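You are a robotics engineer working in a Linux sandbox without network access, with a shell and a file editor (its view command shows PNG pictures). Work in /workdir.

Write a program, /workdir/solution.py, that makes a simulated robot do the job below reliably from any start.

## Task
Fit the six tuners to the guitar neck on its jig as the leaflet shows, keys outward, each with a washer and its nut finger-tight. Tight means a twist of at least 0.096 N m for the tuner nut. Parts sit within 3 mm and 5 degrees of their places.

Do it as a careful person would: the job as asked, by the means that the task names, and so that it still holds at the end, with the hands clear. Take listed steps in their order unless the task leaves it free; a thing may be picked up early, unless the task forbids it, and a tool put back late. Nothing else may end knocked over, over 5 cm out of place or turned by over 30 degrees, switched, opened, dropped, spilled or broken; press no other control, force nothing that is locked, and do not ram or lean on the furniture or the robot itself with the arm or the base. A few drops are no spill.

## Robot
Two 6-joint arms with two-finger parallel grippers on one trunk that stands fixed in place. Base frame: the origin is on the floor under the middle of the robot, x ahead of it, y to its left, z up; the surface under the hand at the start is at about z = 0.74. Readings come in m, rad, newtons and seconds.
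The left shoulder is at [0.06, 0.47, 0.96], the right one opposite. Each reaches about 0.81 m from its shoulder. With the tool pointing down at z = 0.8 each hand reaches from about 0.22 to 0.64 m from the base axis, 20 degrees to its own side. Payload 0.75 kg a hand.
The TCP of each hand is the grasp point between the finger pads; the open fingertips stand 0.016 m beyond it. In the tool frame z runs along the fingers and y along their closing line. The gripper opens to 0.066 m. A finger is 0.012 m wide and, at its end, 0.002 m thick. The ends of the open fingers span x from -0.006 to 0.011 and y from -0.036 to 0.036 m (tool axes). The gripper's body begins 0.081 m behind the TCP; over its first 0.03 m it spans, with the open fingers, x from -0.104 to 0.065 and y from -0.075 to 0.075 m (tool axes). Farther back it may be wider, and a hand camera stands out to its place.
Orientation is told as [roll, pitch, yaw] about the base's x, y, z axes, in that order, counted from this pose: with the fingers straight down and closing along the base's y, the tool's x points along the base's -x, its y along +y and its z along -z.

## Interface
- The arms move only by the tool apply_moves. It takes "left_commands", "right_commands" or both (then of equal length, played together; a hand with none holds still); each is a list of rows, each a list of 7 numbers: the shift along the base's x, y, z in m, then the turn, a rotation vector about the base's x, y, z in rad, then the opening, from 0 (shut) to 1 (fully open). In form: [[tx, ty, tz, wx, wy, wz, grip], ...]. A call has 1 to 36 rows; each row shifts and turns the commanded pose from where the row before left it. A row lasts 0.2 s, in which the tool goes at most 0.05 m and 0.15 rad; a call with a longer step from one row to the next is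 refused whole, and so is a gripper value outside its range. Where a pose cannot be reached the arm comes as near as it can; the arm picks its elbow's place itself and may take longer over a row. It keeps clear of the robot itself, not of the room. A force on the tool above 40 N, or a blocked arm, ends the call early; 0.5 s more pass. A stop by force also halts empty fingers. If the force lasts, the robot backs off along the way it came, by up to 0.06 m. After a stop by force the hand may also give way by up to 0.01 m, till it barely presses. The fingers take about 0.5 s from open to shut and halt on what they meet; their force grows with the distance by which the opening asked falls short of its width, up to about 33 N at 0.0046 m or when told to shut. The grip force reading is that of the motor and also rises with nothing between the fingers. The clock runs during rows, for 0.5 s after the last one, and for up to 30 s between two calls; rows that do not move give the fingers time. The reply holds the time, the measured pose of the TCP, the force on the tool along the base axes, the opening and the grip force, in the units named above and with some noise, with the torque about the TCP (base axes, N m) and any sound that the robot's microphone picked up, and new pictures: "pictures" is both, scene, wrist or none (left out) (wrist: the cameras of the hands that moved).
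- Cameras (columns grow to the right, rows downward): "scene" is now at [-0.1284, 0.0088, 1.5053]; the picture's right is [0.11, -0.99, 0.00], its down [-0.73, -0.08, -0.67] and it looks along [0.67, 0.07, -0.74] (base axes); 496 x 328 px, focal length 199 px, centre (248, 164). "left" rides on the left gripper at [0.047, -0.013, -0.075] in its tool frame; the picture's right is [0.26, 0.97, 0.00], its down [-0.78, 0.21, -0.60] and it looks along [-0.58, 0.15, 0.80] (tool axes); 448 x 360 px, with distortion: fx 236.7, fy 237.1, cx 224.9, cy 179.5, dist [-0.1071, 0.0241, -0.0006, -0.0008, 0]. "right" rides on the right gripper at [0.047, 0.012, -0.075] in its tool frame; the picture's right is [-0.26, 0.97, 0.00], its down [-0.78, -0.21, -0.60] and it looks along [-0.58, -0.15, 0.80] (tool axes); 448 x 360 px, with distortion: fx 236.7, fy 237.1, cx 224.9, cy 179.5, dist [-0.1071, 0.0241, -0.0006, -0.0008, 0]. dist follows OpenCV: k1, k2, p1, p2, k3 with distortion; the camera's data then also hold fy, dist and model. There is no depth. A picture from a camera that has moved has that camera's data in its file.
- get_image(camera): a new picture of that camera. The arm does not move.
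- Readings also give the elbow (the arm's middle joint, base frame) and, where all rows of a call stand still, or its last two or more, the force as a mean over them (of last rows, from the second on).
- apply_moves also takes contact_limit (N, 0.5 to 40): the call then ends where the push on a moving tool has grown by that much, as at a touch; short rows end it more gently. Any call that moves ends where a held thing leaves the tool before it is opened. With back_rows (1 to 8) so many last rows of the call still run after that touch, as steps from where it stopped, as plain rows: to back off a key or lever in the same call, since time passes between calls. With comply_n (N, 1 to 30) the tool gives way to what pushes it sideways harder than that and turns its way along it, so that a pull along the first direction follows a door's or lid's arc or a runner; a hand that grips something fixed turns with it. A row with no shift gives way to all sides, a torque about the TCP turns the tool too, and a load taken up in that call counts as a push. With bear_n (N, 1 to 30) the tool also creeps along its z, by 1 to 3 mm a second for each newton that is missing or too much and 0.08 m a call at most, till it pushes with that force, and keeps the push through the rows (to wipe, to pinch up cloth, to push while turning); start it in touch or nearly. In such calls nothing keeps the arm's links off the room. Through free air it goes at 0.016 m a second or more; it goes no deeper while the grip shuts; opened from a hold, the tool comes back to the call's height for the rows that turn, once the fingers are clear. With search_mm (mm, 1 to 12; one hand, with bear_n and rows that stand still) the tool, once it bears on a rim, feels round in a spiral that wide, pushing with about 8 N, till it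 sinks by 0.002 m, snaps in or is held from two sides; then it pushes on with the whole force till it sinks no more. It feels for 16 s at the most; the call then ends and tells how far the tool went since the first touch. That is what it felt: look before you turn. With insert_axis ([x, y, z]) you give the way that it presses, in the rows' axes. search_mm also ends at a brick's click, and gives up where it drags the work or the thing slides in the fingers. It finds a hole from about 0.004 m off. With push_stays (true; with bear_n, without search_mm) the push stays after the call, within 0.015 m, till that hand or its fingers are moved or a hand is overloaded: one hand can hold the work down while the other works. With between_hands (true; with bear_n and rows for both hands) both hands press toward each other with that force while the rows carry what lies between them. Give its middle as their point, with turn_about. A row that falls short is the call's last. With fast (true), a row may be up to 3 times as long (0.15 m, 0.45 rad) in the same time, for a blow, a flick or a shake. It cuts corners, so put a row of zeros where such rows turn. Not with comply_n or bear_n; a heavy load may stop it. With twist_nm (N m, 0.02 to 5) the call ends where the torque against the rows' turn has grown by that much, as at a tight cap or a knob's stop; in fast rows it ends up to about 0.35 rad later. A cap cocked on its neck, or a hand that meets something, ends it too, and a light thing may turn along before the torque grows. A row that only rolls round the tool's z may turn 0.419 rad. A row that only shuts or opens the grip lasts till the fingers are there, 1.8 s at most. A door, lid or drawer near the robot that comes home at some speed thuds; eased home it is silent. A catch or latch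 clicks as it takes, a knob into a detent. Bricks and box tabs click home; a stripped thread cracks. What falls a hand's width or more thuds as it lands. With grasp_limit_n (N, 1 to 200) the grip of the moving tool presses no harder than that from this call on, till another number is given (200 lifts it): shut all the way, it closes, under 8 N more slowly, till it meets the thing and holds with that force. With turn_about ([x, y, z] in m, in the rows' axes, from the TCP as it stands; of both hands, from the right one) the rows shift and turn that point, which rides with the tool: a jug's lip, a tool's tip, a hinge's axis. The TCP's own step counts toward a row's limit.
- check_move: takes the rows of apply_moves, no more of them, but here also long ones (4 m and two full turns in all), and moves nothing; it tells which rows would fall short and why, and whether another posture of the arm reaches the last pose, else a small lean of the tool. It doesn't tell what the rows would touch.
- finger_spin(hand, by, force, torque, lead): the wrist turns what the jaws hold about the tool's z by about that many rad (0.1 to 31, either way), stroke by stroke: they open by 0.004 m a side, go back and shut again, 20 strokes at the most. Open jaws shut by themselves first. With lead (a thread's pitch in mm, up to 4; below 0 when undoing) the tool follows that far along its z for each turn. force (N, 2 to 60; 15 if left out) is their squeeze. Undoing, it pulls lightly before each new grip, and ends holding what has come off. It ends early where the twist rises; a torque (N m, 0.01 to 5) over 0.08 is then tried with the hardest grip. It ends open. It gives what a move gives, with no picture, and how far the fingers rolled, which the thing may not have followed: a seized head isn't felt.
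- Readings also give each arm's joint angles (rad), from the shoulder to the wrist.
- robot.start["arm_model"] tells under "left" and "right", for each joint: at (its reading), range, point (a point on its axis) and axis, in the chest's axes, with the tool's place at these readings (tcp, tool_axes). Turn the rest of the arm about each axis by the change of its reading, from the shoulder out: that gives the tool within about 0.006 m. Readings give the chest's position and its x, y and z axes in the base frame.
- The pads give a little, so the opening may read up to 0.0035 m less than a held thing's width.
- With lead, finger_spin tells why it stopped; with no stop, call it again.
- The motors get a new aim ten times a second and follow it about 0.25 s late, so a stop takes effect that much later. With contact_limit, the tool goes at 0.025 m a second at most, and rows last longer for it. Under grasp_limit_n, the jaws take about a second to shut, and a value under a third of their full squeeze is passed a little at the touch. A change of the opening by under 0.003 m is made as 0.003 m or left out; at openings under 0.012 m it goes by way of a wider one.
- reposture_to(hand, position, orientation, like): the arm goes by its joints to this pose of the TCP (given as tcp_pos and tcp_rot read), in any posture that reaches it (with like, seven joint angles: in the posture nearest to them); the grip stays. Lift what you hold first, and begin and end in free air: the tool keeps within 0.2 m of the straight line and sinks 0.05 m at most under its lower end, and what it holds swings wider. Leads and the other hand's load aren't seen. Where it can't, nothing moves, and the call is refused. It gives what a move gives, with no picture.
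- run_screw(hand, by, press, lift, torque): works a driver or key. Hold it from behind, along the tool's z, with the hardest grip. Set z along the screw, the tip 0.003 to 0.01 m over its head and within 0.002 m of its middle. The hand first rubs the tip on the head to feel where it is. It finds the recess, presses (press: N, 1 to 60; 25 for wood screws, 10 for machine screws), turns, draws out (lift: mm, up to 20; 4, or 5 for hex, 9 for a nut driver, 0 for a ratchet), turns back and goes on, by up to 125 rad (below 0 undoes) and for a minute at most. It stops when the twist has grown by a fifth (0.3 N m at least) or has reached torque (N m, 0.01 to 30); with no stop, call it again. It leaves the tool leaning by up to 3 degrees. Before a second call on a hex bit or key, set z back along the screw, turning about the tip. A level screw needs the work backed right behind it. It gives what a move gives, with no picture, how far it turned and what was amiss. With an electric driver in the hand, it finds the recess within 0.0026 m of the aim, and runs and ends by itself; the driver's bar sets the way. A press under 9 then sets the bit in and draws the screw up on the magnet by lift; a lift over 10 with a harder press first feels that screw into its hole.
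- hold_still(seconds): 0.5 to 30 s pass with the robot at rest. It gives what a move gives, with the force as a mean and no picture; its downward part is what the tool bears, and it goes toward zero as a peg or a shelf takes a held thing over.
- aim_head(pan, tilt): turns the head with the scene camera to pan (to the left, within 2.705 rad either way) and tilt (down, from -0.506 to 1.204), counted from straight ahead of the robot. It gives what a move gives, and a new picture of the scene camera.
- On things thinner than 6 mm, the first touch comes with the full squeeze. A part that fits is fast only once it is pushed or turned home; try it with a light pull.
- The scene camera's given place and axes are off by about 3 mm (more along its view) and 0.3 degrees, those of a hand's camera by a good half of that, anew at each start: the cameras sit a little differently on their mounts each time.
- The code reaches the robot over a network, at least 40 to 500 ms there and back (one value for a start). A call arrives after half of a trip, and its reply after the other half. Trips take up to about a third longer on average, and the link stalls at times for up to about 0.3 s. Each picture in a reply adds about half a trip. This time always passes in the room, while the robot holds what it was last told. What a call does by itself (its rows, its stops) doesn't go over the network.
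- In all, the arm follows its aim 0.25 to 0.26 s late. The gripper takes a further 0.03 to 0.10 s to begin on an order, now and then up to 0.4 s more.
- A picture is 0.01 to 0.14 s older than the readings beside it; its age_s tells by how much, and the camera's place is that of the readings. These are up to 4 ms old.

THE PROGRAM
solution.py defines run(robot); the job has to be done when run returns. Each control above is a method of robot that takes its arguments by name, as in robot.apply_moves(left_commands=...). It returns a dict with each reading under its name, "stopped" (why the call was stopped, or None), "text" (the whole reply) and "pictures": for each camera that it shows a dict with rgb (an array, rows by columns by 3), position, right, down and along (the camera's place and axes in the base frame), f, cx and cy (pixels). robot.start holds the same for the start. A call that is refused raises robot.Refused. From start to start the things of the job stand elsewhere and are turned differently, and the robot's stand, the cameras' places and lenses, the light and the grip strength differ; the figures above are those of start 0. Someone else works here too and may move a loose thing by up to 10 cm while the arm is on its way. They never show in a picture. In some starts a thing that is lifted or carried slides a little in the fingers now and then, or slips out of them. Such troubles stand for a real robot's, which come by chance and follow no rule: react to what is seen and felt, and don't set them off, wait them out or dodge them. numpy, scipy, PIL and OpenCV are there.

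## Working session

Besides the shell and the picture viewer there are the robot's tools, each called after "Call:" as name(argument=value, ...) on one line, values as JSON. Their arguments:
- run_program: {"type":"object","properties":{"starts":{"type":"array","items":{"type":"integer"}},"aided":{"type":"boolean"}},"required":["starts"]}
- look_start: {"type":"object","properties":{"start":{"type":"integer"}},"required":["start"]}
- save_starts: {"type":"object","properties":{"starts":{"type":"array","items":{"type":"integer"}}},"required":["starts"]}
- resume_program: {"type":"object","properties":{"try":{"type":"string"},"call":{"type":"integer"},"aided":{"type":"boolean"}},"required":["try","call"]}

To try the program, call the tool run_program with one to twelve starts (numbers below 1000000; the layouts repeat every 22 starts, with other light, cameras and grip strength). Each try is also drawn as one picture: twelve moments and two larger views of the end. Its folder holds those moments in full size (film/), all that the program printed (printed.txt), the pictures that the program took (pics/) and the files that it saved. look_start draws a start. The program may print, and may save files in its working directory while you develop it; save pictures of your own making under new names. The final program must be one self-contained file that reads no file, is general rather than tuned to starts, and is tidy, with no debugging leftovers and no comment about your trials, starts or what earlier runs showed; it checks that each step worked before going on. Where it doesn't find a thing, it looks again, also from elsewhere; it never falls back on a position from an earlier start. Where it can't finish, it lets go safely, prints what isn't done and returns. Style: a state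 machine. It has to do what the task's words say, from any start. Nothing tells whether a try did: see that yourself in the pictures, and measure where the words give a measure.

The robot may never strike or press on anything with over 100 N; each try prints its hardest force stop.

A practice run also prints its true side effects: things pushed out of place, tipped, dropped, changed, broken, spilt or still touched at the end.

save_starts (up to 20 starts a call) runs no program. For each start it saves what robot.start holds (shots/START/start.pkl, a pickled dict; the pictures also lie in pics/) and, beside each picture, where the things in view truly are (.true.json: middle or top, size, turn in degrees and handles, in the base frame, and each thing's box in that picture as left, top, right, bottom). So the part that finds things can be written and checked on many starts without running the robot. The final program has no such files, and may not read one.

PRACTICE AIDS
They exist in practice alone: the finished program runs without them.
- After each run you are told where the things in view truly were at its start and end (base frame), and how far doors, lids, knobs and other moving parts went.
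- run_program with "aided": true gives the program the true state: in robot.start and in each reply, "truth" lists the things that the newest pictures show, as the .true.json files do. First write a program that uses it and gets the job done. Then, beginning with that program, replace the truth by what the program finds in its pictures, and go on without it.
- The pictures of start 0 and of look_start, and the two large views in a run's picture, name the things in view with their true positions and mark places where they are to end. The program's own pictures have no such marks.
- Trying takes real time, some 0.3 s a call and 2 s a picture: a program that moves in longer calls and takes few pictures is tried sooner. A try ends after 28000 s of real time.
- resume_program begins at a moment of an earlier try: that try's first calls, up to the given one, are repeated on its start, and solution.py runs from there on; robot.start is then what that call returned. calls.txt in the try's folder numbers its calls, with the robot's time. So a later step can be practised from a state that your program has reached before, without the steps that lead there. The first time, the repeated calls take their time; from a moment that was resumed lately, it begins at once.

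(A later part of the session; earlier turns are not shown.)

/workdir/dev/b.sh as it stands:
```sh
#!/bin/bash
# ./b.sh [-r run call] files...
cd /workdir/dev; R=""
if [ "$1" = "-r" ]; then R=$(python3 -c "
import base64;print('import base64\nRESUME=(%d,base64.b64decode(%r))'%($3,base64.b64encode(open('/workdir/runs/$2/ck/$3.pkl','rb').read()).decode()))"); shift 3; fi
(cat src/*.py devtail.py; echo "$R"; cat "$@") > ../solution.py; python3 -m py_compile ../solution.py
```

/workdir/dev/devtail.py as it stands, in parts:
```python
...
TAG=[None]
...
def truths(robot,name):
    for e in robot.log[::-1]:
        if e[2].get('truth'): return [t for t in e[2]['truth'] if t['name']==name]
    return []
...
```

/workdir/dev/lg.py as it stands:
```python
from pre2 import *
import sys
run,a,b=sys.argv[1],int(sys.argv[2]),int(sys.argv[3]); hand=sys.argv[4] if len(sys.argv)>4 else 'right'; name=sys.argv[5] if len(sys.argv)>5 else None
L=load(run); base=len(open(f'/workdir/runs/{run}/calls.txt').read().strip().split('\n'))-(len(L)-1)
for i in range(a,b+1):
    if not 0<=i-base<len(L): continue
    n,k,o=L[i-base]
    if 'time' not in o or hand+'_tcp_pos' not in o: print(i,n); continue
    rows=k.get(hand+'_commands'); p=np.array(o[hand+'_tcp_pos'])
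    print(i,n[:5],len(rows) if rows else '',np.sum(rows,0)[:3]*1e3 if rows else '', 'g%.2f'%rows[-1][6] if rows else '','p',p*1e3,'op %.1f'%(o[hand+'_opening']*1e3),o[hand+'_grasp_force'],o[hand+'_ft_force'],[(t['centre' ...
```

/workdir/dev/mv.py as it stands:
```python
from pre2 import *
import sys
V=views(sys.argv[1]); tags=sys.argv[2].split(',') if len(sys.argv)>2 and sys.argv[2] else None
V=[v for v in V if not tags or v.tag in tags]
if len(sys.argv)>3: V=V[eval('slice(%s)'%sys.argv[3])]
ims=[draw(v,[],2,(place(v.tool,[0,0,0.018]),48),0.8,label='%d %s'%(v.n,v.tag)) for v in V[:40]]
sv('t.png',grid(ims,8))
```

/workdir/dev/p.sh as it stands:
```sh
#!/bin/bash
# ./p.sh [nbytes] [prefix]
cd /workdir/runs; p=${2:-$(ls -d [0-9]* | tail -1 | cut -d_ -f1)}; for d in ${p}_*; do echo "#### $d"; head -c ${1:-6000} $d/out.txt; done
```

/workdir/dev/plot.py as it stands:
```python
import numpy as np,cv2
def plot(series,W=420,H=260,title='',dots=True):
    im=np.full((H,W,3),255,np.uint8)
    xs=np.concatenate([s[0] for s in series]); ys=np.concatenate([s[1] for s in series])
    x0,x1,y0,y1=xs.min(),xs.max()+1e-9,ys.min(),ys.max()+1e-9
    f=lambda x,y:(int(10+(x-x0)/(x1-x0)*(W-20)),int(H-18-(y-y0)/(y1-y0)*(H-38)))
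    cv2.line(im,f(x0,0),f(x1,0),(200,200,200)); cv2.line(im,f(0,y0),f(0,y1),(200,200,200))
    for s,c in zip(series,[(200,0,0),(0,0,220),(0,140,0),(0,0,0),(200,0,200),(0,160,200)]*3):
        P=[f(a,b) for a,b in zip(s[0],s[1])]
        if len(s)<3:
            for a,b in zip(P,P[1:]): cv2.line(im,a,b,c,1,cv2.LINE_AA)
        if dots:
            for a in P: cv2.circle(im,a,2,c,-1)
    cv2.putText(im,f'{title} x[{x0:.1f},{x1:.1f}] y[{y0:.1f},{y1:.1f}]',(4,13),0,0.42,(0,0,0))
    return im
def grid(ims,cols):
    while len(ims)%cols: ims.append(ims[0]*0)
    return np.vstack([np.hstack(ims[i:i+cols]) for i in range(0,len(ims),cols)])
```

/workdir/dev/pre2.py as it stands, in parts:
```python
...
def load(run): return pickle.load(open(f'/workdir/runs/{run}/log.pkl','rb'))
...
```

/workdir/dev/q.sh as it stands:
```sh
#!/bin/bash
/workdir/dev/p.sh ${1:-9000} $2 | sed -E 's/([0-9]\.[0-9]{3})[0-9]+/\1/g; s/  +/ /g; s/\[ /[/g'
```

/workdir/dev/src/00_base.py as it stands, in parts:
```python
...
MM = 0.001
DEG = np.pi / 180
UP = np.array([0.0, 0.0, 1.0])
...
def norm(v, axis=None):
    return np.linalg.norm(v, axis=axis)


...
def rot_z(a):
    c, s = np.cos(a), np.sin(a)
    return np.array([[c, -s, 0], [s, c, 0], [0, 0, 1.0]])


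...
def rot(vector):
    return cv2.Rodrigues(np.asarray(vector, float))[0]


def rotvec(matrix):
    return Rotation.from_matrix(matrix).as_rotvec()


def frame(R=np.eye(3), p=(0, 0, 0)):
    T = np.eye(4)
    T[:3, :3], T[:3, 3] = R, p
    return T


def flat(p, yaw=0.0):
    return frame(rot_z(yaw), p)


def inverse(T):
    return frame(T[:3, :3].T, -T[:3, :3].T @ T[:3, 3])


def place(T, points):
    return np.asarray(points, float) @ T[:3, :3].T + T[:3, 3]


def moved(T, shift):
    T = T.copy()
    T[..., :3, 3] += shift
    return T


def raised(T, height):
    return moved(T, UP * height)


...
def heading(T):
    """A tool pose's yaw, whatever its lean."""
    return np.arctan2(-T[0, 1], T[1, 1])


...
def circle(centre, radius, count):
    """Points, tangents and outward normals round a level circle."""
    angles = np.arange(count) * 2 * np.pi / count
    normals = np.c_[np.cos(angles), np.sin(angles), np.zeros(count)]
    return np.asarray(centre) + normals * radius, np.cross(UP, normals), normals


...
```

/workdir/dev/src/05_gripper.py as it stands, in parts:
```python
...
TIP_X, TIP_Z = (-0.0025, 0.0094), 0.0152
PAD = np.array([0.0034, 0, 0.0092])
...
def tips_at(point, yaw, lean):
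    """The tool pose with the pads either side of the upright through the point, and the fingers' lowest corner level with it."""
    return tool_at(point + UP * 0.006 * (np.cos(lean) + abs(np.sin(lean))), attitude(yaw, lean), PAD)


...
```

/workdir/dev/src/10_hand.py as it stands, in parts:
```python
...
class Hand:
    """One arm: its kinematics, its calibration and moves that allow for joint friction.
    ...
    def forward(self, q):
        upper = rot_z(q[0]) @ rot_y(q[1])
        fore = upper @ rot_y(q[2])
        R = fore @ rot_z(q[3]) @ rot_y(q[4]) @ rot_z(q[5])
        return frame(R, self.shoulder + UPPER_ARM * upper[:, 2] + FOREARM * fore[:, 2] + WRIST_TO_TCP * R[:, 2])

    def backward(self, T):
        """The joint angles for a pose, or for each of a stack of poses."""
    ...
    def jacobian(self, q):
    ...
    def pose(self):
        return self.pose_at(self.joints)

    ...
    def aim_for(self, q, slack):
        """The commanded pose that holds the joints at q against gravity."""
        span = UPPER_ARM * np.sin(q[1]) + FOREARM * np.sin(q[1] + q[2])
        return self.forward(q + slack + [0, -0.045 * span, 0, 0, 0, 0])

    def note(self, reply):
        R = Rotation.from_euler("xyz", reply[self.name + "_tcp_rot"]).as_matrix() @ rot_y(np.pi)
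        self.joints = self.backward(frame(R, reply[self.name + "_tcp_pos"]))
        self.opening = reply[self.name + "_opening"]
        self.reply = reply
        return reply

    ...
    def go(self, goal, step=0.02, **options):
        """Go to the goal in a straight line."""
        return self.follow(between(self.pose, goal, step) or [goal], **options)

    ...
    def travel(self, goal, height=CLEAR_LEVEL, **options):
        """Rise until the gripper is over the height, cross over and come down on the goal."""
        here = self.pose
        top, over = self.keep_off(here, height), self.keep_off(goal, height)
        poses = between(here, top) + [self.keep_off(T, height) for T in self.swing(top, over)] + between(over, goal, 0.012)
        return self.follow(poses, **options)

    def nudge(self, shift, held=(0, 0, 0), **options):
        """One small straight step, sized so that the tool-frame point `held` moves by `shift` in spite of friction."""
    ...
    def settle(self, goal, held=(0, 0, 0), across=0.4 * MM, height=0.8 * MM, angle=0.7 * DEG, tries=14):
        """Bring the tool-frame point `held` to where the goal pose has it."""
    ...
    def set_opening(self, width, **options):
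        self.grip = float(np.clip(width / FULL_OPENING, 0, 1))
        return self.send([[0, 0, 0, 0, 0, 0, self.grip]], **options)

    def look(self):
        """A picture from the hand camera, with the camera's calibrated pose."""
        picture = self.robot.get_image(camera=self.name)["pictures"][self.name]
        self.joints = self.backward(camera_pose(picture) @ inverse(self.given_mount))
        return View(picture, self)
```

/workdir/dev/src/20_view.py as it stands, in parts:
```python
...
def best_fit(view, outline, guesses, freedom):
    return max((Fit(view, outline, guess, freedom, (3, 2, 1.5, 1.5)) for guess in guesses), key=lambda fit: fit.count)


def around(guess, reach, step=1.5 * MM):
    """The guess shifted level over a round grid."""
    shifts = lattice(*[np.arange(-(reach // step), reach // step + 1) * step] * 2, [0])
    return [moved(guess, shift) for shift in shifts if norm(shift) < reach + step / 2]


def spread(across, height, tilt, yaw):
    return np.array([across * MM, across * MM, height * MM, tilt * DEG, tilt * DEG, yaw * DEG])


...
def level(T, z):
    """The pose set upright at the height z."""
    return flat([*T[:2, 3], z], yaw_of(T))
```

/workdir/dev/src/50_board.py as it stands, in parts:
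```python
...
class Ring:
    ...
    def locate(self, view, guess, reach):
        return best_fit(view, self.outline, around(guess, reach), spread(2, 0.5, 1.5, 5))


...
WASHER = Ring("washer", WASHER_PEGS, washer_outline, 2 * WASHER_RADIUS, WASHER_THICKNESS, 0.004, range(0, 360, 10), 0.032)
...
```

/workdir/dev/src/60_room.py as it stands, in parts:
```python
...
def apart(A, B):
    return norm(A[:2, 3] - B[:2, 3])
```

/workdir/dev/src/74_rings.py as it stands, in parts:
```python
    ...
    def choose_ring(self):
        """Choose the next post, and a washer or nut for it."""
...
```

```bash
cd /workdir/dev; cat > z2.py <<'EOF'
from pre2 import *
def series(run):
    L=load(run)
    class R: pass
    r=R(); r.start=pickle.load(open('/workdir/runs/033_start7/log.pkl','rb'))[0][2]
    h=Hand(r,'right'); rec=[];aim=None
    for n,k,o in L:
        if 'right_tcp_pos' not in o: continue
        h.note(o); q=h.joints.copy(); J=h.jacobian(q); tau=J.T@np.r_[o['right_ft_force'],o['right_moment']]
        rows=k.get('right_commands')
        if aim is None: aim=h.aim_for(q,0*q); g=None
        kind='-'
        if rows:
            for x in rows: aim=frame(rot(x[3:6])@aim[:3,:3],aim[:3,3]+x[:3])
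            rotates=np.abs(np.array(rows)[:,3:6]).max()>0; moves=np.abs(np.array(rows)[:,:3]).max()>0
            kind=('R' if rotates else 'T' if moves else '-')+('G' if g is not None and abs(rows[-1][6]-g)>0.01 else '-'); g=rows[-1][6]
        rec.append((kind,q,h.backward(aim),tau,o['time'],aim[:3,3],h.forward(q)[:3,3],o['right_opening'],rotvec(h.forward(q)[:3,:3]@aim[:3,:3].T)))
    return [np.array(c) for c in zip(*rec)]
if __name__=='__main__':
    K,Q,A,TAU,T,PA,P,OP,RV=series('038_start7')
    for i in range(8,62): print(K[i],'t %.1f'%(T[i]-T[i-1]),'aim',((A[i]-A[8])*1e3).round(0),'q',((Q[i]-A[8])*1e3).round(0),'| step',(PA[i]-PA[i-1])*1e3,'dp',(P[i]-P[i-1])*1e3,'lag',(PA[i]-P[i])*1e3)
EOF
python3 z2.py | sed -E 's/  +/ /g; s/\[ /[/g'
```

```text
TG t 1.3 aim [0. 0. 0. 0. 0. 0.] q [-3. 19. -40. 20. 72. -9.] | step [2.7 0.2 1.9] dp [2.1 0.2 2.3] lag [3.04 -0.87 -1.49]
-G t 1.3 aim [0. 0. 0. 0. 0. 0.] q [-7. 19. -40. 22. 70. -16.] | step [0. 0. 0.] dp [1. -1. -0.1] lag [2.04 0.13 -1.39]
-G t 1.1 aim [0. 0. 0. 0. 0. 0.] q [-7. 19. -40. 19. 65. -19.] | step [0. 0. 0.] dp [1.1 -0.4 -0.1] lag [0.94 0.53 -1.29]
R- t 0.9 aim [10. -45. -14. -9. 31. 34.] q [-1. -1. -52. 10. 98. 22.] | step [2.1 5. 24.5] dp [-0.5 1.4 12.3] lag [3.54 4.13 10.91]
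R- t 1.1 aim [10. -8. 16. 0. -8. 9.] q [-0. 7. -33. 16. 59. 0.] | step [-7.2 -2.5 -24.8] dp [-0.7 1. -8.7] lag [-2.96 0.63 -5.19]
TG t 1.4 aim [7. 3. 18. 1. -21. 6.] q [-1. 19. -30. 19. 42. -1.] | step [1. -0.9 -5.6] dp [0.6 0.5 -6.3] lag [-2.56 -0.77 -4.49]
TG t 1.4 aim [4. -6. 19. 1. -13. 2.] q [-1. 19. -27. 19. 42. -11.] | step [0.2 -1.8 3.9] dp [-0.8 -0.5 -0.5] lag [-1.56 -2.07 -0.09]
TG t 1.4 aim [0. -12. 12. 1. 1. -1.] q [-7. 19. -28. 19. 64. -11.] | step [1.4 -1. 4.7] dp [-2.3 -4.3 0.2] lag [2.14 1.23 4.41]
TG t 1.4 aim [5. 0. -28. -0. 28. 5.] q [-8. 22. -69. 20. 95. -13.] | step [5.1 5.7 4.2] dp [7. 4. 8.9] lag [0.24 2.93 -0.29]
TG t 0.9 aim [11. 3. 4. 0. -7. 10.] q [-4. 26. -57. 20. 69. -6.] | step [-5.6 -0.2 -9.1] dp [-0.4 1.6 -4.8] lag [-4.96 1.13 -4.59]
TG t 1.4 aim [11. -10. 33. 1. -24. 10.] q [-3. 25. -21. 23. 48. -7.] | step [-5. -2.9 -1.8] dp [-7.6 -3.7 -8.5] lag [-2.36 1.93 2.11]
TG t 0.9 aim [9. -10. -10. -0. 19. 9.] q [-3. 25. -45. 21. 81. -5.] | step [6.6 2.7 10.9] dp [1.8 1.1 6.1] lag [2.44 3.53 6.91]
TG t 1.4 aim [7. -1. -31. -0. 32. 7.] q [-3. 24. -70. 19. 99. -5.] | step [3.9 1.3 1.6] dp [4.6 2.5 6.7] lag [1.74 2.33 1.81]
TG t 0.9 aim [6. 2. -5. 0. 2. 6.] q [-3. 24. -61. 20. 73. -8.] | step [-3.2 -2.4 -8.4] dp [1.9 0.8 -2.3] lag [-3.36 -0.87 -4.29]
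TG t 1.4 aim [6. -9. 35. 1. -26. 4.] q [-4. 25. -22. 23. 43. -11.] | step [-6.1 -3.9 -4.8] dp [-7.3 -4. -10.4] lag [-2.16 -0.77 1.31]
TG t 1.4 aim [4. -13. -0. 0. 14. 3.] q [-4. 25. -44. 22. 87. -11.] | step [5.1 2.1 10.8] dp [-0.5 -0.3 5.7] lag [3.44 1.63 6.41]
TG t 0.9 aim [3. 2. -35. 0. 33. 3.] q [-3. 26. -81. 19. 106. -9.] | step [5.9 2.9 2. ] dp [8. 4.4 8.8] lag [1.34 0.13 -0.39]
TG t 1.4 aim [3. 0. 11. 1. -11. 2.] q [-6. 28. -45. 21. 59. -16.] | step [-6.4 -3.8 -11. ] dp [-2.6 -2.5 -10. ] lag [-2.46 -1.17 -1.39]
TG t 1.4 aim [5. -13. 19. 1. -6. 4.] q [-6. 27. -37. 20. 60. -10.] | step [-2.4 -0.3 4. ] dp [-2.6 -1.8 -1.7] lag [-2.26 0.33 4.31]
-G t 1.1 aim [5. -13. 19. 1. -6. 4.] q [-6. 27. -30. 22. 61. -10.] | step [0. 0. 0.] dp [-2.2 -1.2 -1.5] lag [-0.06 1.53 5.81]
-G t 1.1 aim [5. -13. 19. 1. -6. 4.] q [-5. 26. -31. 21. 69. -10.] | step [0. 0. 0.] dp [-1.3 -0.5 0.3] lag [1.24 2.03 5.51]
R- t 1.1 aim [13. -65. -6. -10. 22. 29.] q [1. -18. -60. 12. 102. 12.] | step [7. 6.4 30.3] dp [7.1 6.2 27.9] lag [1.14 2.23 7.91]
R- t 1.3 aim [-1. -9. 30. -3. -20. 14.] q [-6. 6. -28. 18. 58. -1.] | step [-6.8 -10.2 -34.8] dp [-3.3 -4.9 -19.3] lag [-2.36 -3.07 -7.59]
T- t 0.9 aim [14. -4. 31. -4. -26. 30.] q [-2. 14. -28. 18. 51. 5.] | step [-3.4 6.1 -2.3] dp [-0.9 1.8 -3.6] lag [-4.86 1.23 -6.29]
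-G t 0.9 aim [14. -4. 31. -4. -26. 30.] q [1. 14. -25. 18. 48. 12.] | step [0. 0. 0.] dp [-0.9 0.8 -1. ] lag [-3.96 0.43 -5.29]
TG t 0.9 aim [12. -7. 29. -4. -21. 28.] q [0. 16. -26. 20. 53. 11.] | step [0.8 -0.9 1.9] dp [-0.6 -0.4 -0.3] lag [-2.56 -0.07 -3.09]
TG t 0.9 aim [9. -8. 21. -4. -13. 25.] q [0. 15. -26. 19. 58. 12.] | step [1.6 -0.4 2.2] dp [-0.9 -0.5 0.1] lag [-0.06 0.03 -0.99]
TG t 0.9 aim [7. -5. 7. -4. -2. 23.] q [1. 18. -43. 18. 76. 12.] | step [2.7 0.3 2.1] dp [1.9 1.3 3.3] lag [0.74 -0.97 -2.19]
TG t 1.4 aim [4. -3. 10. -4. -7. 20.] q [-1. 18. -44. 12. 68. 13.] | step [0.4 -1.2 -1.9] dp [2.4 -0.8 0.1] lag [-1.26 -1.37 -4.19]
TG t 1.4 aim [6. -5. 23. -4. -18. 22.] q [-2. 19. -37. 14. 62. 8.] | step [-2.6 -0.3 -2. ] dp [-1.1 -0.7 -2.3] lag [-2.76 -0.97 -3.89]
TG t 1.4 aim [9. -9. 27. -4. -17. 25.] q [-1. 19. -30. 15. 55. 9.] | step [-1.2 0.5 0.8] dp [-1.1 -0.4 -1.7] lag [-2.86 -0.07 -1.39]
TG t 1.4 aim [10. -13. 22. -4. -9. 27.] q [-1. 20. -31. 14. 62. 9.] | step [0.1 1. 2.8] dp [-1. -0.7 -0.3] lag [-1.76 1.63 1.71]
TG t 1.4 aim [12. -12. 9. -4. 4. 29.] q [-1. 19. -36. 17. 77. 10.] | step [1.4 1.9 3.1] dp [-1.1 0.2 2. ] lag [0.74 3.33 2.81]
TG t 1.4 aim [13. -4. -8. -4. 13. 29.] q [-1. 18. -53. 18. 87. 9.] | step [2.8 1.7 0.7] dp [3.3 2.2 4.4] lag [0.24 2.83 -0.89]
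TG t 1.4 aim [12. -1. 3. -4. -2. 29.] q [-2. 20. -53. 19. 70. 8.] | step [-1.3 -0.9 -4.5] dp [2.8 1.5 -0.9] lag [-3.86 0.43 -4.49]
TG t 1.4 aim [12. -10. 33. -4. -23. 28.] q [-0. 20. -24. 19. 51. 11.] | step [-4.7 -2.9 -3.3] dp [-6. -3. -7.5] lag [-2.56 0.53 -0.29]
TG t 0.9 aim [10. -13. 16. -4. -3. 27.] q [-1. 20. -33. 19. 73. 9.] | step [2.6 0.7 5.6] dp [-0.6 -0.6 2.5] lag [0.64 1.83 2.81]
TG t 1.3 aim [10. -7. -5. -4. 12. 26.] q [-1. 20. -53. 19. 88. 10.] | step [3.4 1.6 2.5] dp [3.4 2.2 5.3] lag [0.64 1.23 0.01]
-G t 1.2 aim [10. -7. -5. -4. 12. 26.] q [-1. 20. -53. 19. 84. 9.] | step [0. 0. 0.] dp [0.8 0.3 0.1] lag [-0.16 0.93 -0.09]
-G t 1.0 aim [10. -7. -5. -4. 12. 26.] q [-1. 21. -56. 13. 86. 13.] | step [0. 0. 0.] dp [0.7 -0.6 -0.1] lag [-0.86 1.53 0.01]
R- t 0.9 aim [11. -53. 11. -1. 22. 13.] q [-1. -2. -53. 16. 95. 7.] | step [-2.2 -0.2 17.1] dp [-0.2 0.6 9.9] lag [-2.86 0.73 7.21]
R- t 1.1 aim [11. -15. 28. -8. -14. 17.] q [-1. 4. -34. 17. 63. -1.] | step [-2.4 -2.7 -21.4] dp [-1. -0.7 -7.6] lag [-4.26 -1.27 -6.59]
TG t 0.9 aim [11. -8. 36. -8. -30. 17.] q [-1. 12. -25. 15. 49. -2.] | step [-0.7 -0.5 -5.4] dp [-0.8 -1.1 -5.8] lag [-4.16 -0.67 -6.19]
-G t 1.3 aim [11. -8. 36. -8. -30. 17.] q [-1. 13. -18. 16. 41. -1.] | step [0. 0. 0.] dp [-1. -0.2 -2.3] lag [-3.16 -0.47 -3.89]
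-G t 0.9 aim [11. -8. 36. -8. -30. 17.] q [-1. 13. -18. 16. 40. -1.] | step [0. 0. 0.] dp [-0.1 0.1 -0.1] lag [-3.06 -0.57 -3.79]
R- t 0.9 aim [9. -49. 1. -10. 26. 30.] q [-2. -7. -42. 15. 98. 5.] | step [6.1 2.5 27.5] dp [-0.3 -0.5 15.4] lag [3.34 2.43 8.31]
R- t 1.1 aim [14. -5. 21. -11. -13. 32.] q [-1. 4. -29. 11. 63. 15.] | step [-5.1 -0.5 -24.8] dp [1.3 -0.1 -8.4] lag [-3.06 2.03 -8.09]
TG t 1.3 aim [18. 11. 17. -12. -26. 36.] q [1. 25. -29. 12. 48. 15.] | step [0.4 2.3 -6.4] dp [-0.4 1.2 -9.6] lag [-2.26 3.13 -4.89]
TG t 1.4 aim [18. -1. 6. -12. -3. 36.] q [4. 24. -29. 11. 63. 21.] | step [1.1 0.5 8. ] dp [-3.2 -0.5 0.2] lag [2.04 4.13 2.91]
TG t 1.4 aim [14. 2. -29. -12. 29. 32.] q [4. 24. -69. 12. 98. 14.] | step [6. 1.4 7.5] dp [6.2 3.6 10.2] lag [1.84 1.93 0.21]
TG t 1.4 aim [11. 2. 2. -11. -1. 28.] q [4. 24. -50. 8. 68. 16.] | step [-3.5 -3.9 -7.7] dp [-0.3 -0.8 -5. ] lag [-1.36 -1.17 -2.49]
TG t 1.4 aim [8. -9. 22. -11. -11. 26.] q [3. 24. -27. 8. 54. 15.] | step [-3.1 -2.9 -0.1] dp [-4.6 -3. -5.6] lag [0.14 -1.07 3.01]
TG t 1.4 aim [7. -12. -5. -11. 19. 25.] q [3. 24. -46. 9. 86. 15.] | step [3.9 1.7 8.2] dp [0.6 0.4 4.9] lag [3.44 0.23 6.31]
TG t 1.4 aim [6. -4. -22. -11. 29. 25.] q [3. 24. -66. 7. 96. 15.] | step [3.1 1.3 0.7] dp [4.5 2.3 5.2] lag [2.04 -0.77 1.81]
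```

```bash
cd /workdir/dev; cat > w13.py <<'EOF'
@dev
def run(job,name):
    room,hand,robot=job.room,job.right,job.robot
    for h,t in ((job.left,[0,0,0]),(job.right,[0.36,-0.71,0])):
        h.tip=np.array(t)*MM; h.mount=flat(-h.tip)@h.mount
    job.choose_ring(); ring=job.ring; rng=np.random.default_rng(0)
    def tw(): return ([t['tilt'] for t in truths(robot,'fibre washer') if norm(t['centre'][:2]-ring[:2,3])<0.012]+[-1])[0]
    def inhand():
        v=hand.look()
        f=best_fit(v,washer_outline,[T@frame(rot(a*14*DEG)) for T in around(ring,1.6*MM) for a in (np.zeros(3),*circle((0,0,0),1,6)[0])],spread(1.5,1,6,0.1))
        d=inverse(hand.pose)@f.pose; n=rot_z(-heading(hand.pose))@f.pose[:3,2]
        return 'sh %.2f'%f.share,(d[:3,3]-[0.0034,0,TIP_Z])*1e3,np.arcsin(n[:2])/DEG
    first=True
    for k in range(48):
        depth=(2.2,4,7)[k%3]; yaw=33 if k<24 else -40
        G=lambda r: tips_at(r[:3,3]-UP*depth*MM,yaw*DEG,0)
        hand.grip=0.03/0.066; hand.travel(raised(G(ring),0.016)) if k in (0,24) else hand.go(raised(G(ring),0.016),0.008)
        fit=WASHER.locate(hand.look(),ring,3.1*MM)
        if fit.share<0.5: print('lost',fit.share); break
        ring=level(fit.pose,ring[2,3]); hand.go(raised(G(ring),0.002),0.007)
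        hand.settle(G(ring),PAD,across=0.5*MM,height=0.6*MM,angle=1.5*DEG)
        hand.set_opening(0,grasp_limit_n=14); e=(place(inverse(hand.pose),place(G(ring),PAD))-PAD)*1e3
        TAG[0]='closed'
        out=[depth,'e',e,'t1',tw(),'%.1f'%(hand.opening*1e3),*inhand()]
        hand.set_opening(0.022); hand.set_opening(0,grasp_limit_n=14); out+=['| t2',tw(),'%.1f'%(hand.opening*1e3)]
        TAG[0]=None
        print(*out)
        hand.set_opening(0.03)
EOF
./b.sh -r 033_start7 469 w13.py
```

```text
(no output)
```

Call:
resume_program(try="033_start7", call=469, aided=true)

```text
start 7: the program ran to its end; ended at 935 s after 255 calls; force stops 0; side effects: none; picture: runs/039_start7/film.png
truly, at the start (base frame, m): guitar neck middle [0.248, 0.327, 0.754], turned -87.0 degrees; tuner middle [0.549, -0.098, 0.762], turned -51.0 degrees; fibre washer middle [0.427, -0.203, 0.761], turned -97.0 degrees; tuner middle [0.401, -0.385, 0.762], turned 83.0 degrees; fibre washer middle [0.461, -0.207, 0.761], turned -97.0 degrees; tuner middle [0.337, -0.317, 0.762], turned -59.0 degrees; fibre washer middle [0.495, -0.211, 0.761], turned -97.0 degrees; tuner middle [0.335, -0.176, 0.762], turned 41.0 degrees; fibre washer middle [0.423, -0.237, 0.761], turned -97.0 degrees; tuner middle [0.64, -0.169, 0.762], turned 9.0 degrees; fibre washer middle [0.457, -0.241, 0.761], turned -97.0 degrees; tuner middle [0.282, -0.406, 0.762], turned -30.0 degrees; tuner nut middle [0.419, -0.271, 0.763], turned -97.0 degrees; tuner nut middle [0.453, -0.275, 0.763], turned -97.0 degrees; tuner nut middle [0.487, -0.278, 0.763], turned -97.0 degrees; tuner nut middle [0.415, -0.304, 0.763], turned -97.0 degrees
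truly, at the end (base frame, m): guitar neck middle [0.395, 0.196, 0.778], turned -90.0 degrees; tuner middle [0.354, -0.034, 0.774], turned -90.0 degrees; fibre washer middle [0.425, -0.204, 0.761], turned -97.0 degrees; tuner middle [0.354, 0.004, 0.774], turned -90.0 degrees; fibre washer middle [0.421, -0.238, 0.761], turned -97.0 degrees; tuner middle [0.354, -0.072, 0.774], turned -90.0 degrees; fibre washer middle [0.456, -0.246, 0.768], turned -147.0 degrees; tuner nut middle [0.417, -0.271, 0.763], turned -97.0 degrees; tuner nut middle [0.451, -0.275, 0.763], turned -97.0 degrees; tuner nut middle [0.484, -0.279, 0.763], turned -97.0 degrees; tuner nut middle [0.413, -0.305, 0.763], turned -97.0 degrees; tuner nut middle [0.447, -0.309, 0.763], turned -96.0 degrees; tuner nut middle [0.48, -0.312, 0.763], turned -97.0 degrees; peg board middle [0.453, -0.258, 0.752], turned -97.0 degrees; tail block middle [0.358, 0.895, 0.76], turned 0.0 degrees; neck block middle [0.458, 0.89, 0.76], turned 0.0 degrees
```

```bash
cd /workdir/dev; ./q.sh 12000 | sort -s -k1,1
```

```text
#### 039_start7
2.2 e [2.02 0.44 0.36] t1 4 17.0 sh 0.78 [-0.59 -0.04 -1.58] [2.63 -3.41] | t2 0 17.0
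2.2 e [-0.61 -0.24 -1.68] t1 3 16.1 sh 0.90 [0.2 -0.12 -3.5 ] [4.03 -5.7 ] | t2 2 16.1
2.2 e [0.14 0.11 0.2 ] t1 7 15.8 sh 0.77 [-0.96 -0.04 -2.42] [4.54 -3.39] | t2 4 16.1
2.2 e [0.14 0. -0.37] t1 4 17.0 sh 0.91 [-0.49 -0.25 -2.03] [1.61 -6.18] | t2 2 17.0
2.2 e [1.89 -0.09 -0.07] t1 3 17.0 sh 0.72 [1.05 -0.52 -1.87] [6.68 -8.43] | t2 5 17.0
2.2 e [-0.32 0.38 -1.16] t1 12 15.8 sh 0.70 [-2.07 -0.65 -3.61] [7.92 -14.16] | t2 9 15.8
2.2 e [-1.46 -0.37 -1.46] t1 10 15.8 sh 0.82 [-2.23 -0.28 -3.4 ] [1.29 -10.79] | t2 4 16.1
4 e [-2.15 0.31 -1.84] t1 4 17.0 sh 0.80 [-2.84 -0.03 -5.52] [4.3 2.61] | t2 7 17.0
4 e [-1.35 0.17 -1.06] t1 1 16.1 sh 0.77 [-2.23 -0.56 -5.3 ] [8.05 -6.92] | t2 2 16.1
4 e [-1.38 -0.77 0.15] t1 9 15.8 sh 0.83 [-1.33 -0.29 -3.98] [1.53 -9.47] | t2 0 16.1
4 e [0.47 1.14 -0.54] t1 3 17.0 sh 0.95 [-0.76 -0.12 -3.43] [0.77 3.4 ] | t2 3 17.0
4 e [-1.33 1.43 -0.15] t1 1 16.1 sh 0.81 [-0.65 0.24 -3.7 ] [3.05 6.9 ] | t2 7 16.1
4 e [-0.44 0.18 -0.01] t1 13 15.8 sh 0.68 [-1.68 -0.59 -3.71] [2.63 -15.36] | t2 6 16.1
4 e [0.41 -0.25 -0.6 ] t1 48 12.4 sh 0.42 [-1.46 1.42 -4.35] [-1.73 -0.26] | t2 90 11.5
7 e [-0.1 0.16 0.37] t1 1 17.0 sh 0.79 [-0.1 0.08 -6.9 ] [8.21 0.89] | t2 1 17.0
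7 e [-0.73 0.77 -0.26] t1 7 15.8 sh 0.79 [-1.65 -0.31 -6.21] [-1.13 -5.78] | t2 10 15.8
7 e [-0.59 0.25 -0.73] t1 0 17.0 sh 0.89 [-1.21 0.02 -7.69] [4.34 -0.55] | t2 8 17.0
7 e [1.58 0.76 0.49] t1 7 17.0 sh 0.82 [-0.98 -0.04 -6.36] [4.53 6.75] | t2 2 17.0
7 e [-1.8 -0.23 -0.08] t1 5 16.1 sh 0.88 [-1.88 -0.28 -6.43] [2.25 -6.36] | t2 1 16.1
7 e [-0.76 -0.36 -0.57] t1 1 16.1 sh 0.88 [-0.46 0.05 -7.63] [3.96 -2.21] | t2 2 16.1
lost 0.262
relocate 1.0 [-0.39 -0.15 -1.02] -0.004
washer seat 4 [(12, 1.0), (24, 0.39), (22, 0.36), (44, 0.72), (43, 0.7), (19, 0.31)]
```

```bash
cd /workdir/dev; cat > w14.py <<'EOF'
@dev
def run(job,name):
    room,hand,robot=job.room,job.right,job.robot
    for h,t in ((job.left,[0,0,0]),(job.right,[0.36,-0.71,0])):
        h.tip=np.array(t)*MM; h.mount=flat(-h.tip)@h.mount
    job.choose_ring(); ring=job.ring; rng=np.random.default_rng(0)
    rings=[ring,moved(ring,[-0.0337,0.0045,0]),moved(ring,[-0.0295,0.038,0])]; ring=rings.pop(0)
    def tr(key='tilt'): return ([t[key] for t in truths(robot,'fibre washer') if norm(t['centre'][:2]-ring[:2,3])<0.012]+[-1])[0]
    def st(): return '%s/%.1f/%.0f'%(tr(),hand.opening*1e3,hand.reply['right_grasp_force'])
    def wait(s): hand.note(robot.hold_still(seconds=s))
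    for k in range(75):
        limit=(2,3.5,6,14,200)[k%5]; yaw=15+(k*7)%45; depth=4
        G=lambda r: tips_at(r[:3,3]-UP*depth*MM,yaw*DEG,0)
        hand.grip=0.03/0.066; hand.travel(raised(G(ring),0.016)) if apart(hand.pose,ring)>0.015 else hand.go(raised(G(ring),0.016),0.008)
        fit=WASHER.locate(hand.look(),ring,4.6*MM)
        if fit.share<0.5:
            print('lost',fit.share)
            if not rings: break
            ring=rings.pop(0); continue
        ring=level(fit.pose,ring[2,3]); hand.go(raised(G(ring),0.002),0.007)
        hand.settle(G(ring),PAD,across=0.5*MM,height=0.6*MM,angle=1.5*DEG); y0=tr('yaw')
        hand.set_opening(0,grasp_limit_n=limit); e=(place(inverse(hand.pose),place(G(ring),PAD))-PAD)*1e3
        out=['%05.1f'%limit,'rel',(y0-yaw)%90,(tr('yaw')-yaw)%90,'e',e.round(1),st()]
        if tr()<25:
            wait(1); out+=[st()]; p=hand.pose; hand.nudge(UP*0.002); out+=['up',st()]; wait(6); out+=[st()]; hand.nudge(-UP*0.002)
        print(*out)
        hand.set_opening(0.03)
EOF
./b.sh -r 033_start7 469 w14.py
```

```text
(no output)
```

Call:
resume_program(try="033_start7", call=469, aided=true)

```text
start 7: the program ran to its end; ended at 787 s after 96 calls; force stops 0; side effects: none; picture: runs/040_start7/film.png
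truly, at the start (base frame, m): guitar neck middle [0.248, 0.327, 0.754], turned -87.0 degrees; tuner middle [0.549, -0.098, 0.762], turned -51.0 degrees; fibre washer middle [0.427, -0.203, 0.761], turned -97.0 degrees; tuner middle [0.401, -0.385, 0.762], turned 83.0 degrees; fibre washer middle [0.461, -0.207, 0.761], turned -97.0 degrees; tuner middle [0.337, -0.317, 0.762], turned -59.0 degrees; fibre washer middle [0.495, -0.211, 0.761], turned -97.0 degrees; tuner middle [0.335, -0.176, 0.762], turned 41.0 degrees; fibre washer middle [0.423, -0.237, 0.761], turned -97.0 degrees; tuner middle [0.64, -0.169, 0.762], turned 9.0 degrees; fibre washer middle [0.457, -0.241, 0.761], turned -97.0 degrees; tuner middle [0.282, -0.406, 0.762], turned -30.0 degrees; tuner nut middle [0.419, -0.271, 0.763], turned -97.0 degrees; tuner nut middle [0.453, -0.275, 0.763], turned -97.0 degrees; tuner nut middle [0.487, -0.278, 0.763], turned -97.0 degrees; tuner nut middle [0.415, -0.304, 0.763], turned -97.0 degrees
truly, at the end (base frame, m): guitar neck middle [0.395, 0.196, 0.778], turned -90.0 degrees; tuner middle [0.354, -0.034, 0.774], turned -90.0 degrees; fibre washer middle [0.426, -0.202, 0.76], turned -72.0 degrees; tuner middle [0.354, 0.004, 0.774], turned -90.0 degrees; fibre washer middle [0.422, -0.234, 0.76], turned -84.0 degrees; tuner middle [0.354, -0.072, 0.774], turned -90.0 degrees; tuner nut middle [0.416, -0.272, 0.763], turned -96.0 degrees; tuner nut middle [0.449, -0.275, 0.763], turned -95.0 degrees; tuner nut middle [0.483, -0.279, 0.763], turned -96.0 degrees; tuner nut middle [0.412, -0.305, 0.763], turned -95.0 degrees; tuner nut middle [0.446, -0.309, 0.763], turned -95.0 degrees; tuner nut middle [0.48, -0.312, 0.763], turned -96.0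 degrees; peg board middle [0.451, -0.258, 0.752], turned -96.0 degrees; tail block middle [0.358, 0.895, 0.76], turned 0.0 degrees; neck block middle [0.458, 0.89, 0.76], turned 0.0 degrees
```

```bash
cd /workdir/dev; ./q.sh 12000 | sort -s -k1,1
```

```text
#### 040_start7
002.0 rel 68.0 67.0 e [0.8 0.6 -0.7] 5/16.4/4 5/16.4/4 up 5/16.4/4 5/16.4/4
002.0 rel 33.0 23.0 e [2.2 0. -0.1] 1/16.7/1 0/16.7/2 up 0/16.7/1 0/16.7/1
003.5 rel 60.0 63.0 e [-1.3 -1. -1.2] 11/16.7/3 12/16.4/2 up 12/16.4/2 12/16.4/2
003.5 rel 16.0 22.0 e [-1.4 -0.7 -0.8] 11/16.4/4 11/16.4/4 up 11/16.4/5 11/16.4/5
006.0 rel 60.0 66.0 e [-1.3 -1.1 -1.7] 2/16.4/6 2/16.4/6 up 2/16.4/6 2/16.4/6
014.0 rel 58.0 67.0 e [-1.6 -0.5 -1.3] 5/16.1/14 5/16.1/13 up 5/16.1/14 5/16.1/13
200.0 rel 41.0 40.0 e [-0.5 0.2 -1.3] 6/16.7/23 6/16.7/23 up 6/16.7/23 6/16.7/23
lost 0.344
lost 0.245
lost 0.295
relocate 1.0 [-0.37 -0.15 -1.01] -0.021
washer seat 4 [(12, 1.0), (24, 0.39), (23, 0.38), (44, 0.72), (43, 0.7), (20, 0.33)]
```

```bash
cd /workdir/dev; python3 lg.py 040_start7 535 566 right washer | cut -c1-230; python3 mv.py 040_start7
```

```text
535 apply 1 [0. 0. 0.] g0.45 p [ 421.9 -234.1  774.8] op 29.5 0.0 [6.7, 3.9, -2.6] [([0.423, -0.205, 0.761], 0), ([0.419, -0.238, 0.761], 0), ([0.455, -0.238, 0.76], 58)]
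536 apply 2 [ 1.7 -1.1 18.9] g0.45 p [ 421.9 -235.2  789.2] op 29.5 0.0 [7.2, 3.9, -5.6] [([0.419, -0.238, 0.761], 0)]
537 get_image
538 apply 2 [ -4.7  -3.4 -23.8] g0.45 p [ 420.2 -236.2  777.2] op 29.5 0.1 [1.8, 1.6, 3.2] [([0.423, -0.205, 0.761], 0), ([0.419, -0.238, 0.761], 0)]
539 apply 1 [3.3 5.3 1. ] g0.45 p [ 419.8 -236.4  773.9] op 29.5 0.1 [-7.1, -5.4, 3.3] [([0.423, -0.205, 0.761], 0), ([0.419, -0.238, 0.761], 0)]
540 apply 1 [0.2 1.  0.4] g0.45 p [ 419.5 -236.2  774.1] op 29.5 0.1 [-6.9, -4.7, 1.0] [([0.423, -0.205, 0.761], 0), ([0.419, -0.238, 0.761], 0)]
541 apply 1 [ 2.4 -2.4  0.1] g0.45 p [ 420.  -235.7  774.6] op 29.5 0.1 [-7.3, -4.9, 1.4] [([0.423, -0.205, 0.761], 0), ([0.419, -0.238, 0.761], 0)]
542 apply 1 [ 1.1 -1.1  0.1] g0.45 p [ 421.1 -235.6  774.9] op 29.5 0.1 [-8.1, -4.4, 2.8] [([0.423, -0.205, 0.761], 0), ([0.419, -0.238, 0.761], 0)]
543 apply 1 [-5.4  2.2  1.2] g0.45 p [ 421.3 -235.3  775. ] op 29.5 0.1 [5.1, 2.5, -1.0] [([0.423, -0.205, 0.761], 0), ([0.419, -0.238, 0.761], 0)]
544 apply 1 [ 0.1 -0.9 -0.1] g0.45 p [ 421.1 -235.3  774.8] op 29.5 0.1 [5.7, 2.8, 0.0] [([0.423, -0.205, 0.761], 0), ([0.419, -0.238, 0.761], 0)]
545 apply 1 [ 0.5 -1.3  0.5] g0.45 p [ 420.2 -235.9  774.3] op 29.5 0.1 [6.0, 2.8, -2.2] [([0.423, -0.205, 0.761], 0), ([0.419, -0.238, 0.761], 0)]
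546 apply 1 [0. 0. 0.] g0.00 p [ 419.2 -236.4  773.7] op 16.4 4.5 [3.8, 2.6, 0.8] [([0.423, -0.205, 0.761], 0), ([0.418, -0.238, 0.762], 11)]
547 hold_    p [ 419.2 -236.4  773.7] op 16.4 4.1 [4.3, 2.4, 0.2] [([0.423, -0.205, 0.761], 0), ([0.418, -0.238, 0.762], 11)]
548 apply 1 [4.9 1.2 4.3] g0.00 p [ 421.  -234.8  777.2] op 16.4 4.9 [-6.5, -3.1, 0.5] [([0.422, -0.205, 0.761], 0), ([0.42, -0.237, 0.766], 11)]
549 hold_    p [ 422.1 -234.6  778.2] op 16.4 5.0 [-4.0, -1.3, -0.4] [([0.422, -0.205, 0.761], 0), ([0.421, -0.236, 0.767], 11)]
550 apply 1 [-5.1  0.2 -4.8] g0.00 p [ 423.  -233.9  776.8] op 16.4 4.7 [3.5, 1.5, 1.2] [([0.422, -0.205, 0.761], 0), ([0.422, -0.235, 0.765], 11)]
551 apply 1 [0. 0. 0.] g0.45 p [ 422.8 -234.8  776.7] op 30.4 0.0 [-2.8, -1.9, 1.6] [([0.422, -0.205, 0.761], 0), ([0.422, -0.234, 0.76], 58)]
552 apply 7 [ 2.2 -5.5 18.4] g0.45 p [ 420.9 -238.7  788. ] op 30.4 0.0 [8.4, 5.0, -5.8] [([0.422, -0.234, 0.76], 58)]
553 get_image
554 apply 9 [ 2.1 38.5 -6.2] g0.45 p [ 427.  -201.9  792.8] op 30.4 0.1 [2.0, 0.5, 2.2] []
555 get_image
556 apply 3 [ -1.4  -2.5 -16.3] g0.45 p [ 426.2 -204.   775. ] op 30.4 0.1 [2.5, 0.3, 3.7] [([0.422, -0.205, 0.761], 0), ([0.422, -0.234, 0.76], 58)]
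557 apply 1 [-0.7  0.6  3. ] g0.45 p [ 424.9 -203.4  774.7] op 30.4 0.0 [0.2, 0.3, 2.2] [([0.422, -0.205, 0.761], 0), ([0.422, -0.234, 0.76], 58)]
558 apply 1 [0. 0. 0.] g0.00 p [ 423.1 -204.   773.3] op 16.1 13.7 [2.2, 1.0, 0.5] [([0.423, -0.204, 0.762], 5), ([0.422, -0.235, 0.76], 58)]
559 hold_    p [ 423.1 -204.3  773.2] op 16.1 13.3 [1.6, -0.2, -0.5] [([0.423, -0.204, 0.762], 5), ([0.422, -0.235, 0.76], 58)]
560 apply 1 [5.2 1.2 3.3] g0.00 p [ 424.1 -203.8  775.7] op 16.1 13.8 [-7.8, -4.7, 1.3] [([0.424, -0.204, 0.765], 5), ([0.422, -0.235, 0.76], 58)]
561 hold_    p [ 424.9 -203.2  776.2] op 16.1 13.2 [-4.5, -3.9, 1.2] [([0.425, -0.203, 0.765], 5), ([0.422, -0.235, 0.76], 58)]
562 apply 1 [-3.7 -1.8 -4.2] g0.00 p [ 425.9 -202.5  775. ] op 16.1 13.8 [5.8, 3.5, 4.0] [([0.426, -0.202, 0.764], 5), ([0.422, -0.235, 0.76], 58)]
563 apply 1 [0. 0. 0.] g0.45 p [ 425.8 -202.   775. ] op 30.1 0.0 [1.2, 1.0, -0.3] [([0.426, -0.202, 0.76], 62), ([0.422, -0.234, 0.76], 58)]
564 apply 2 [ 1.8 -2.5 23.7] g0.45 p [ 423.4 -205.6  788.1] op 30.1 0.0 [7.6, 6.7, -5.1] [([0.426, -0.202, 0.76], 62), ([0.422, -0.234, 0.76], 58)]
565 get_image
```

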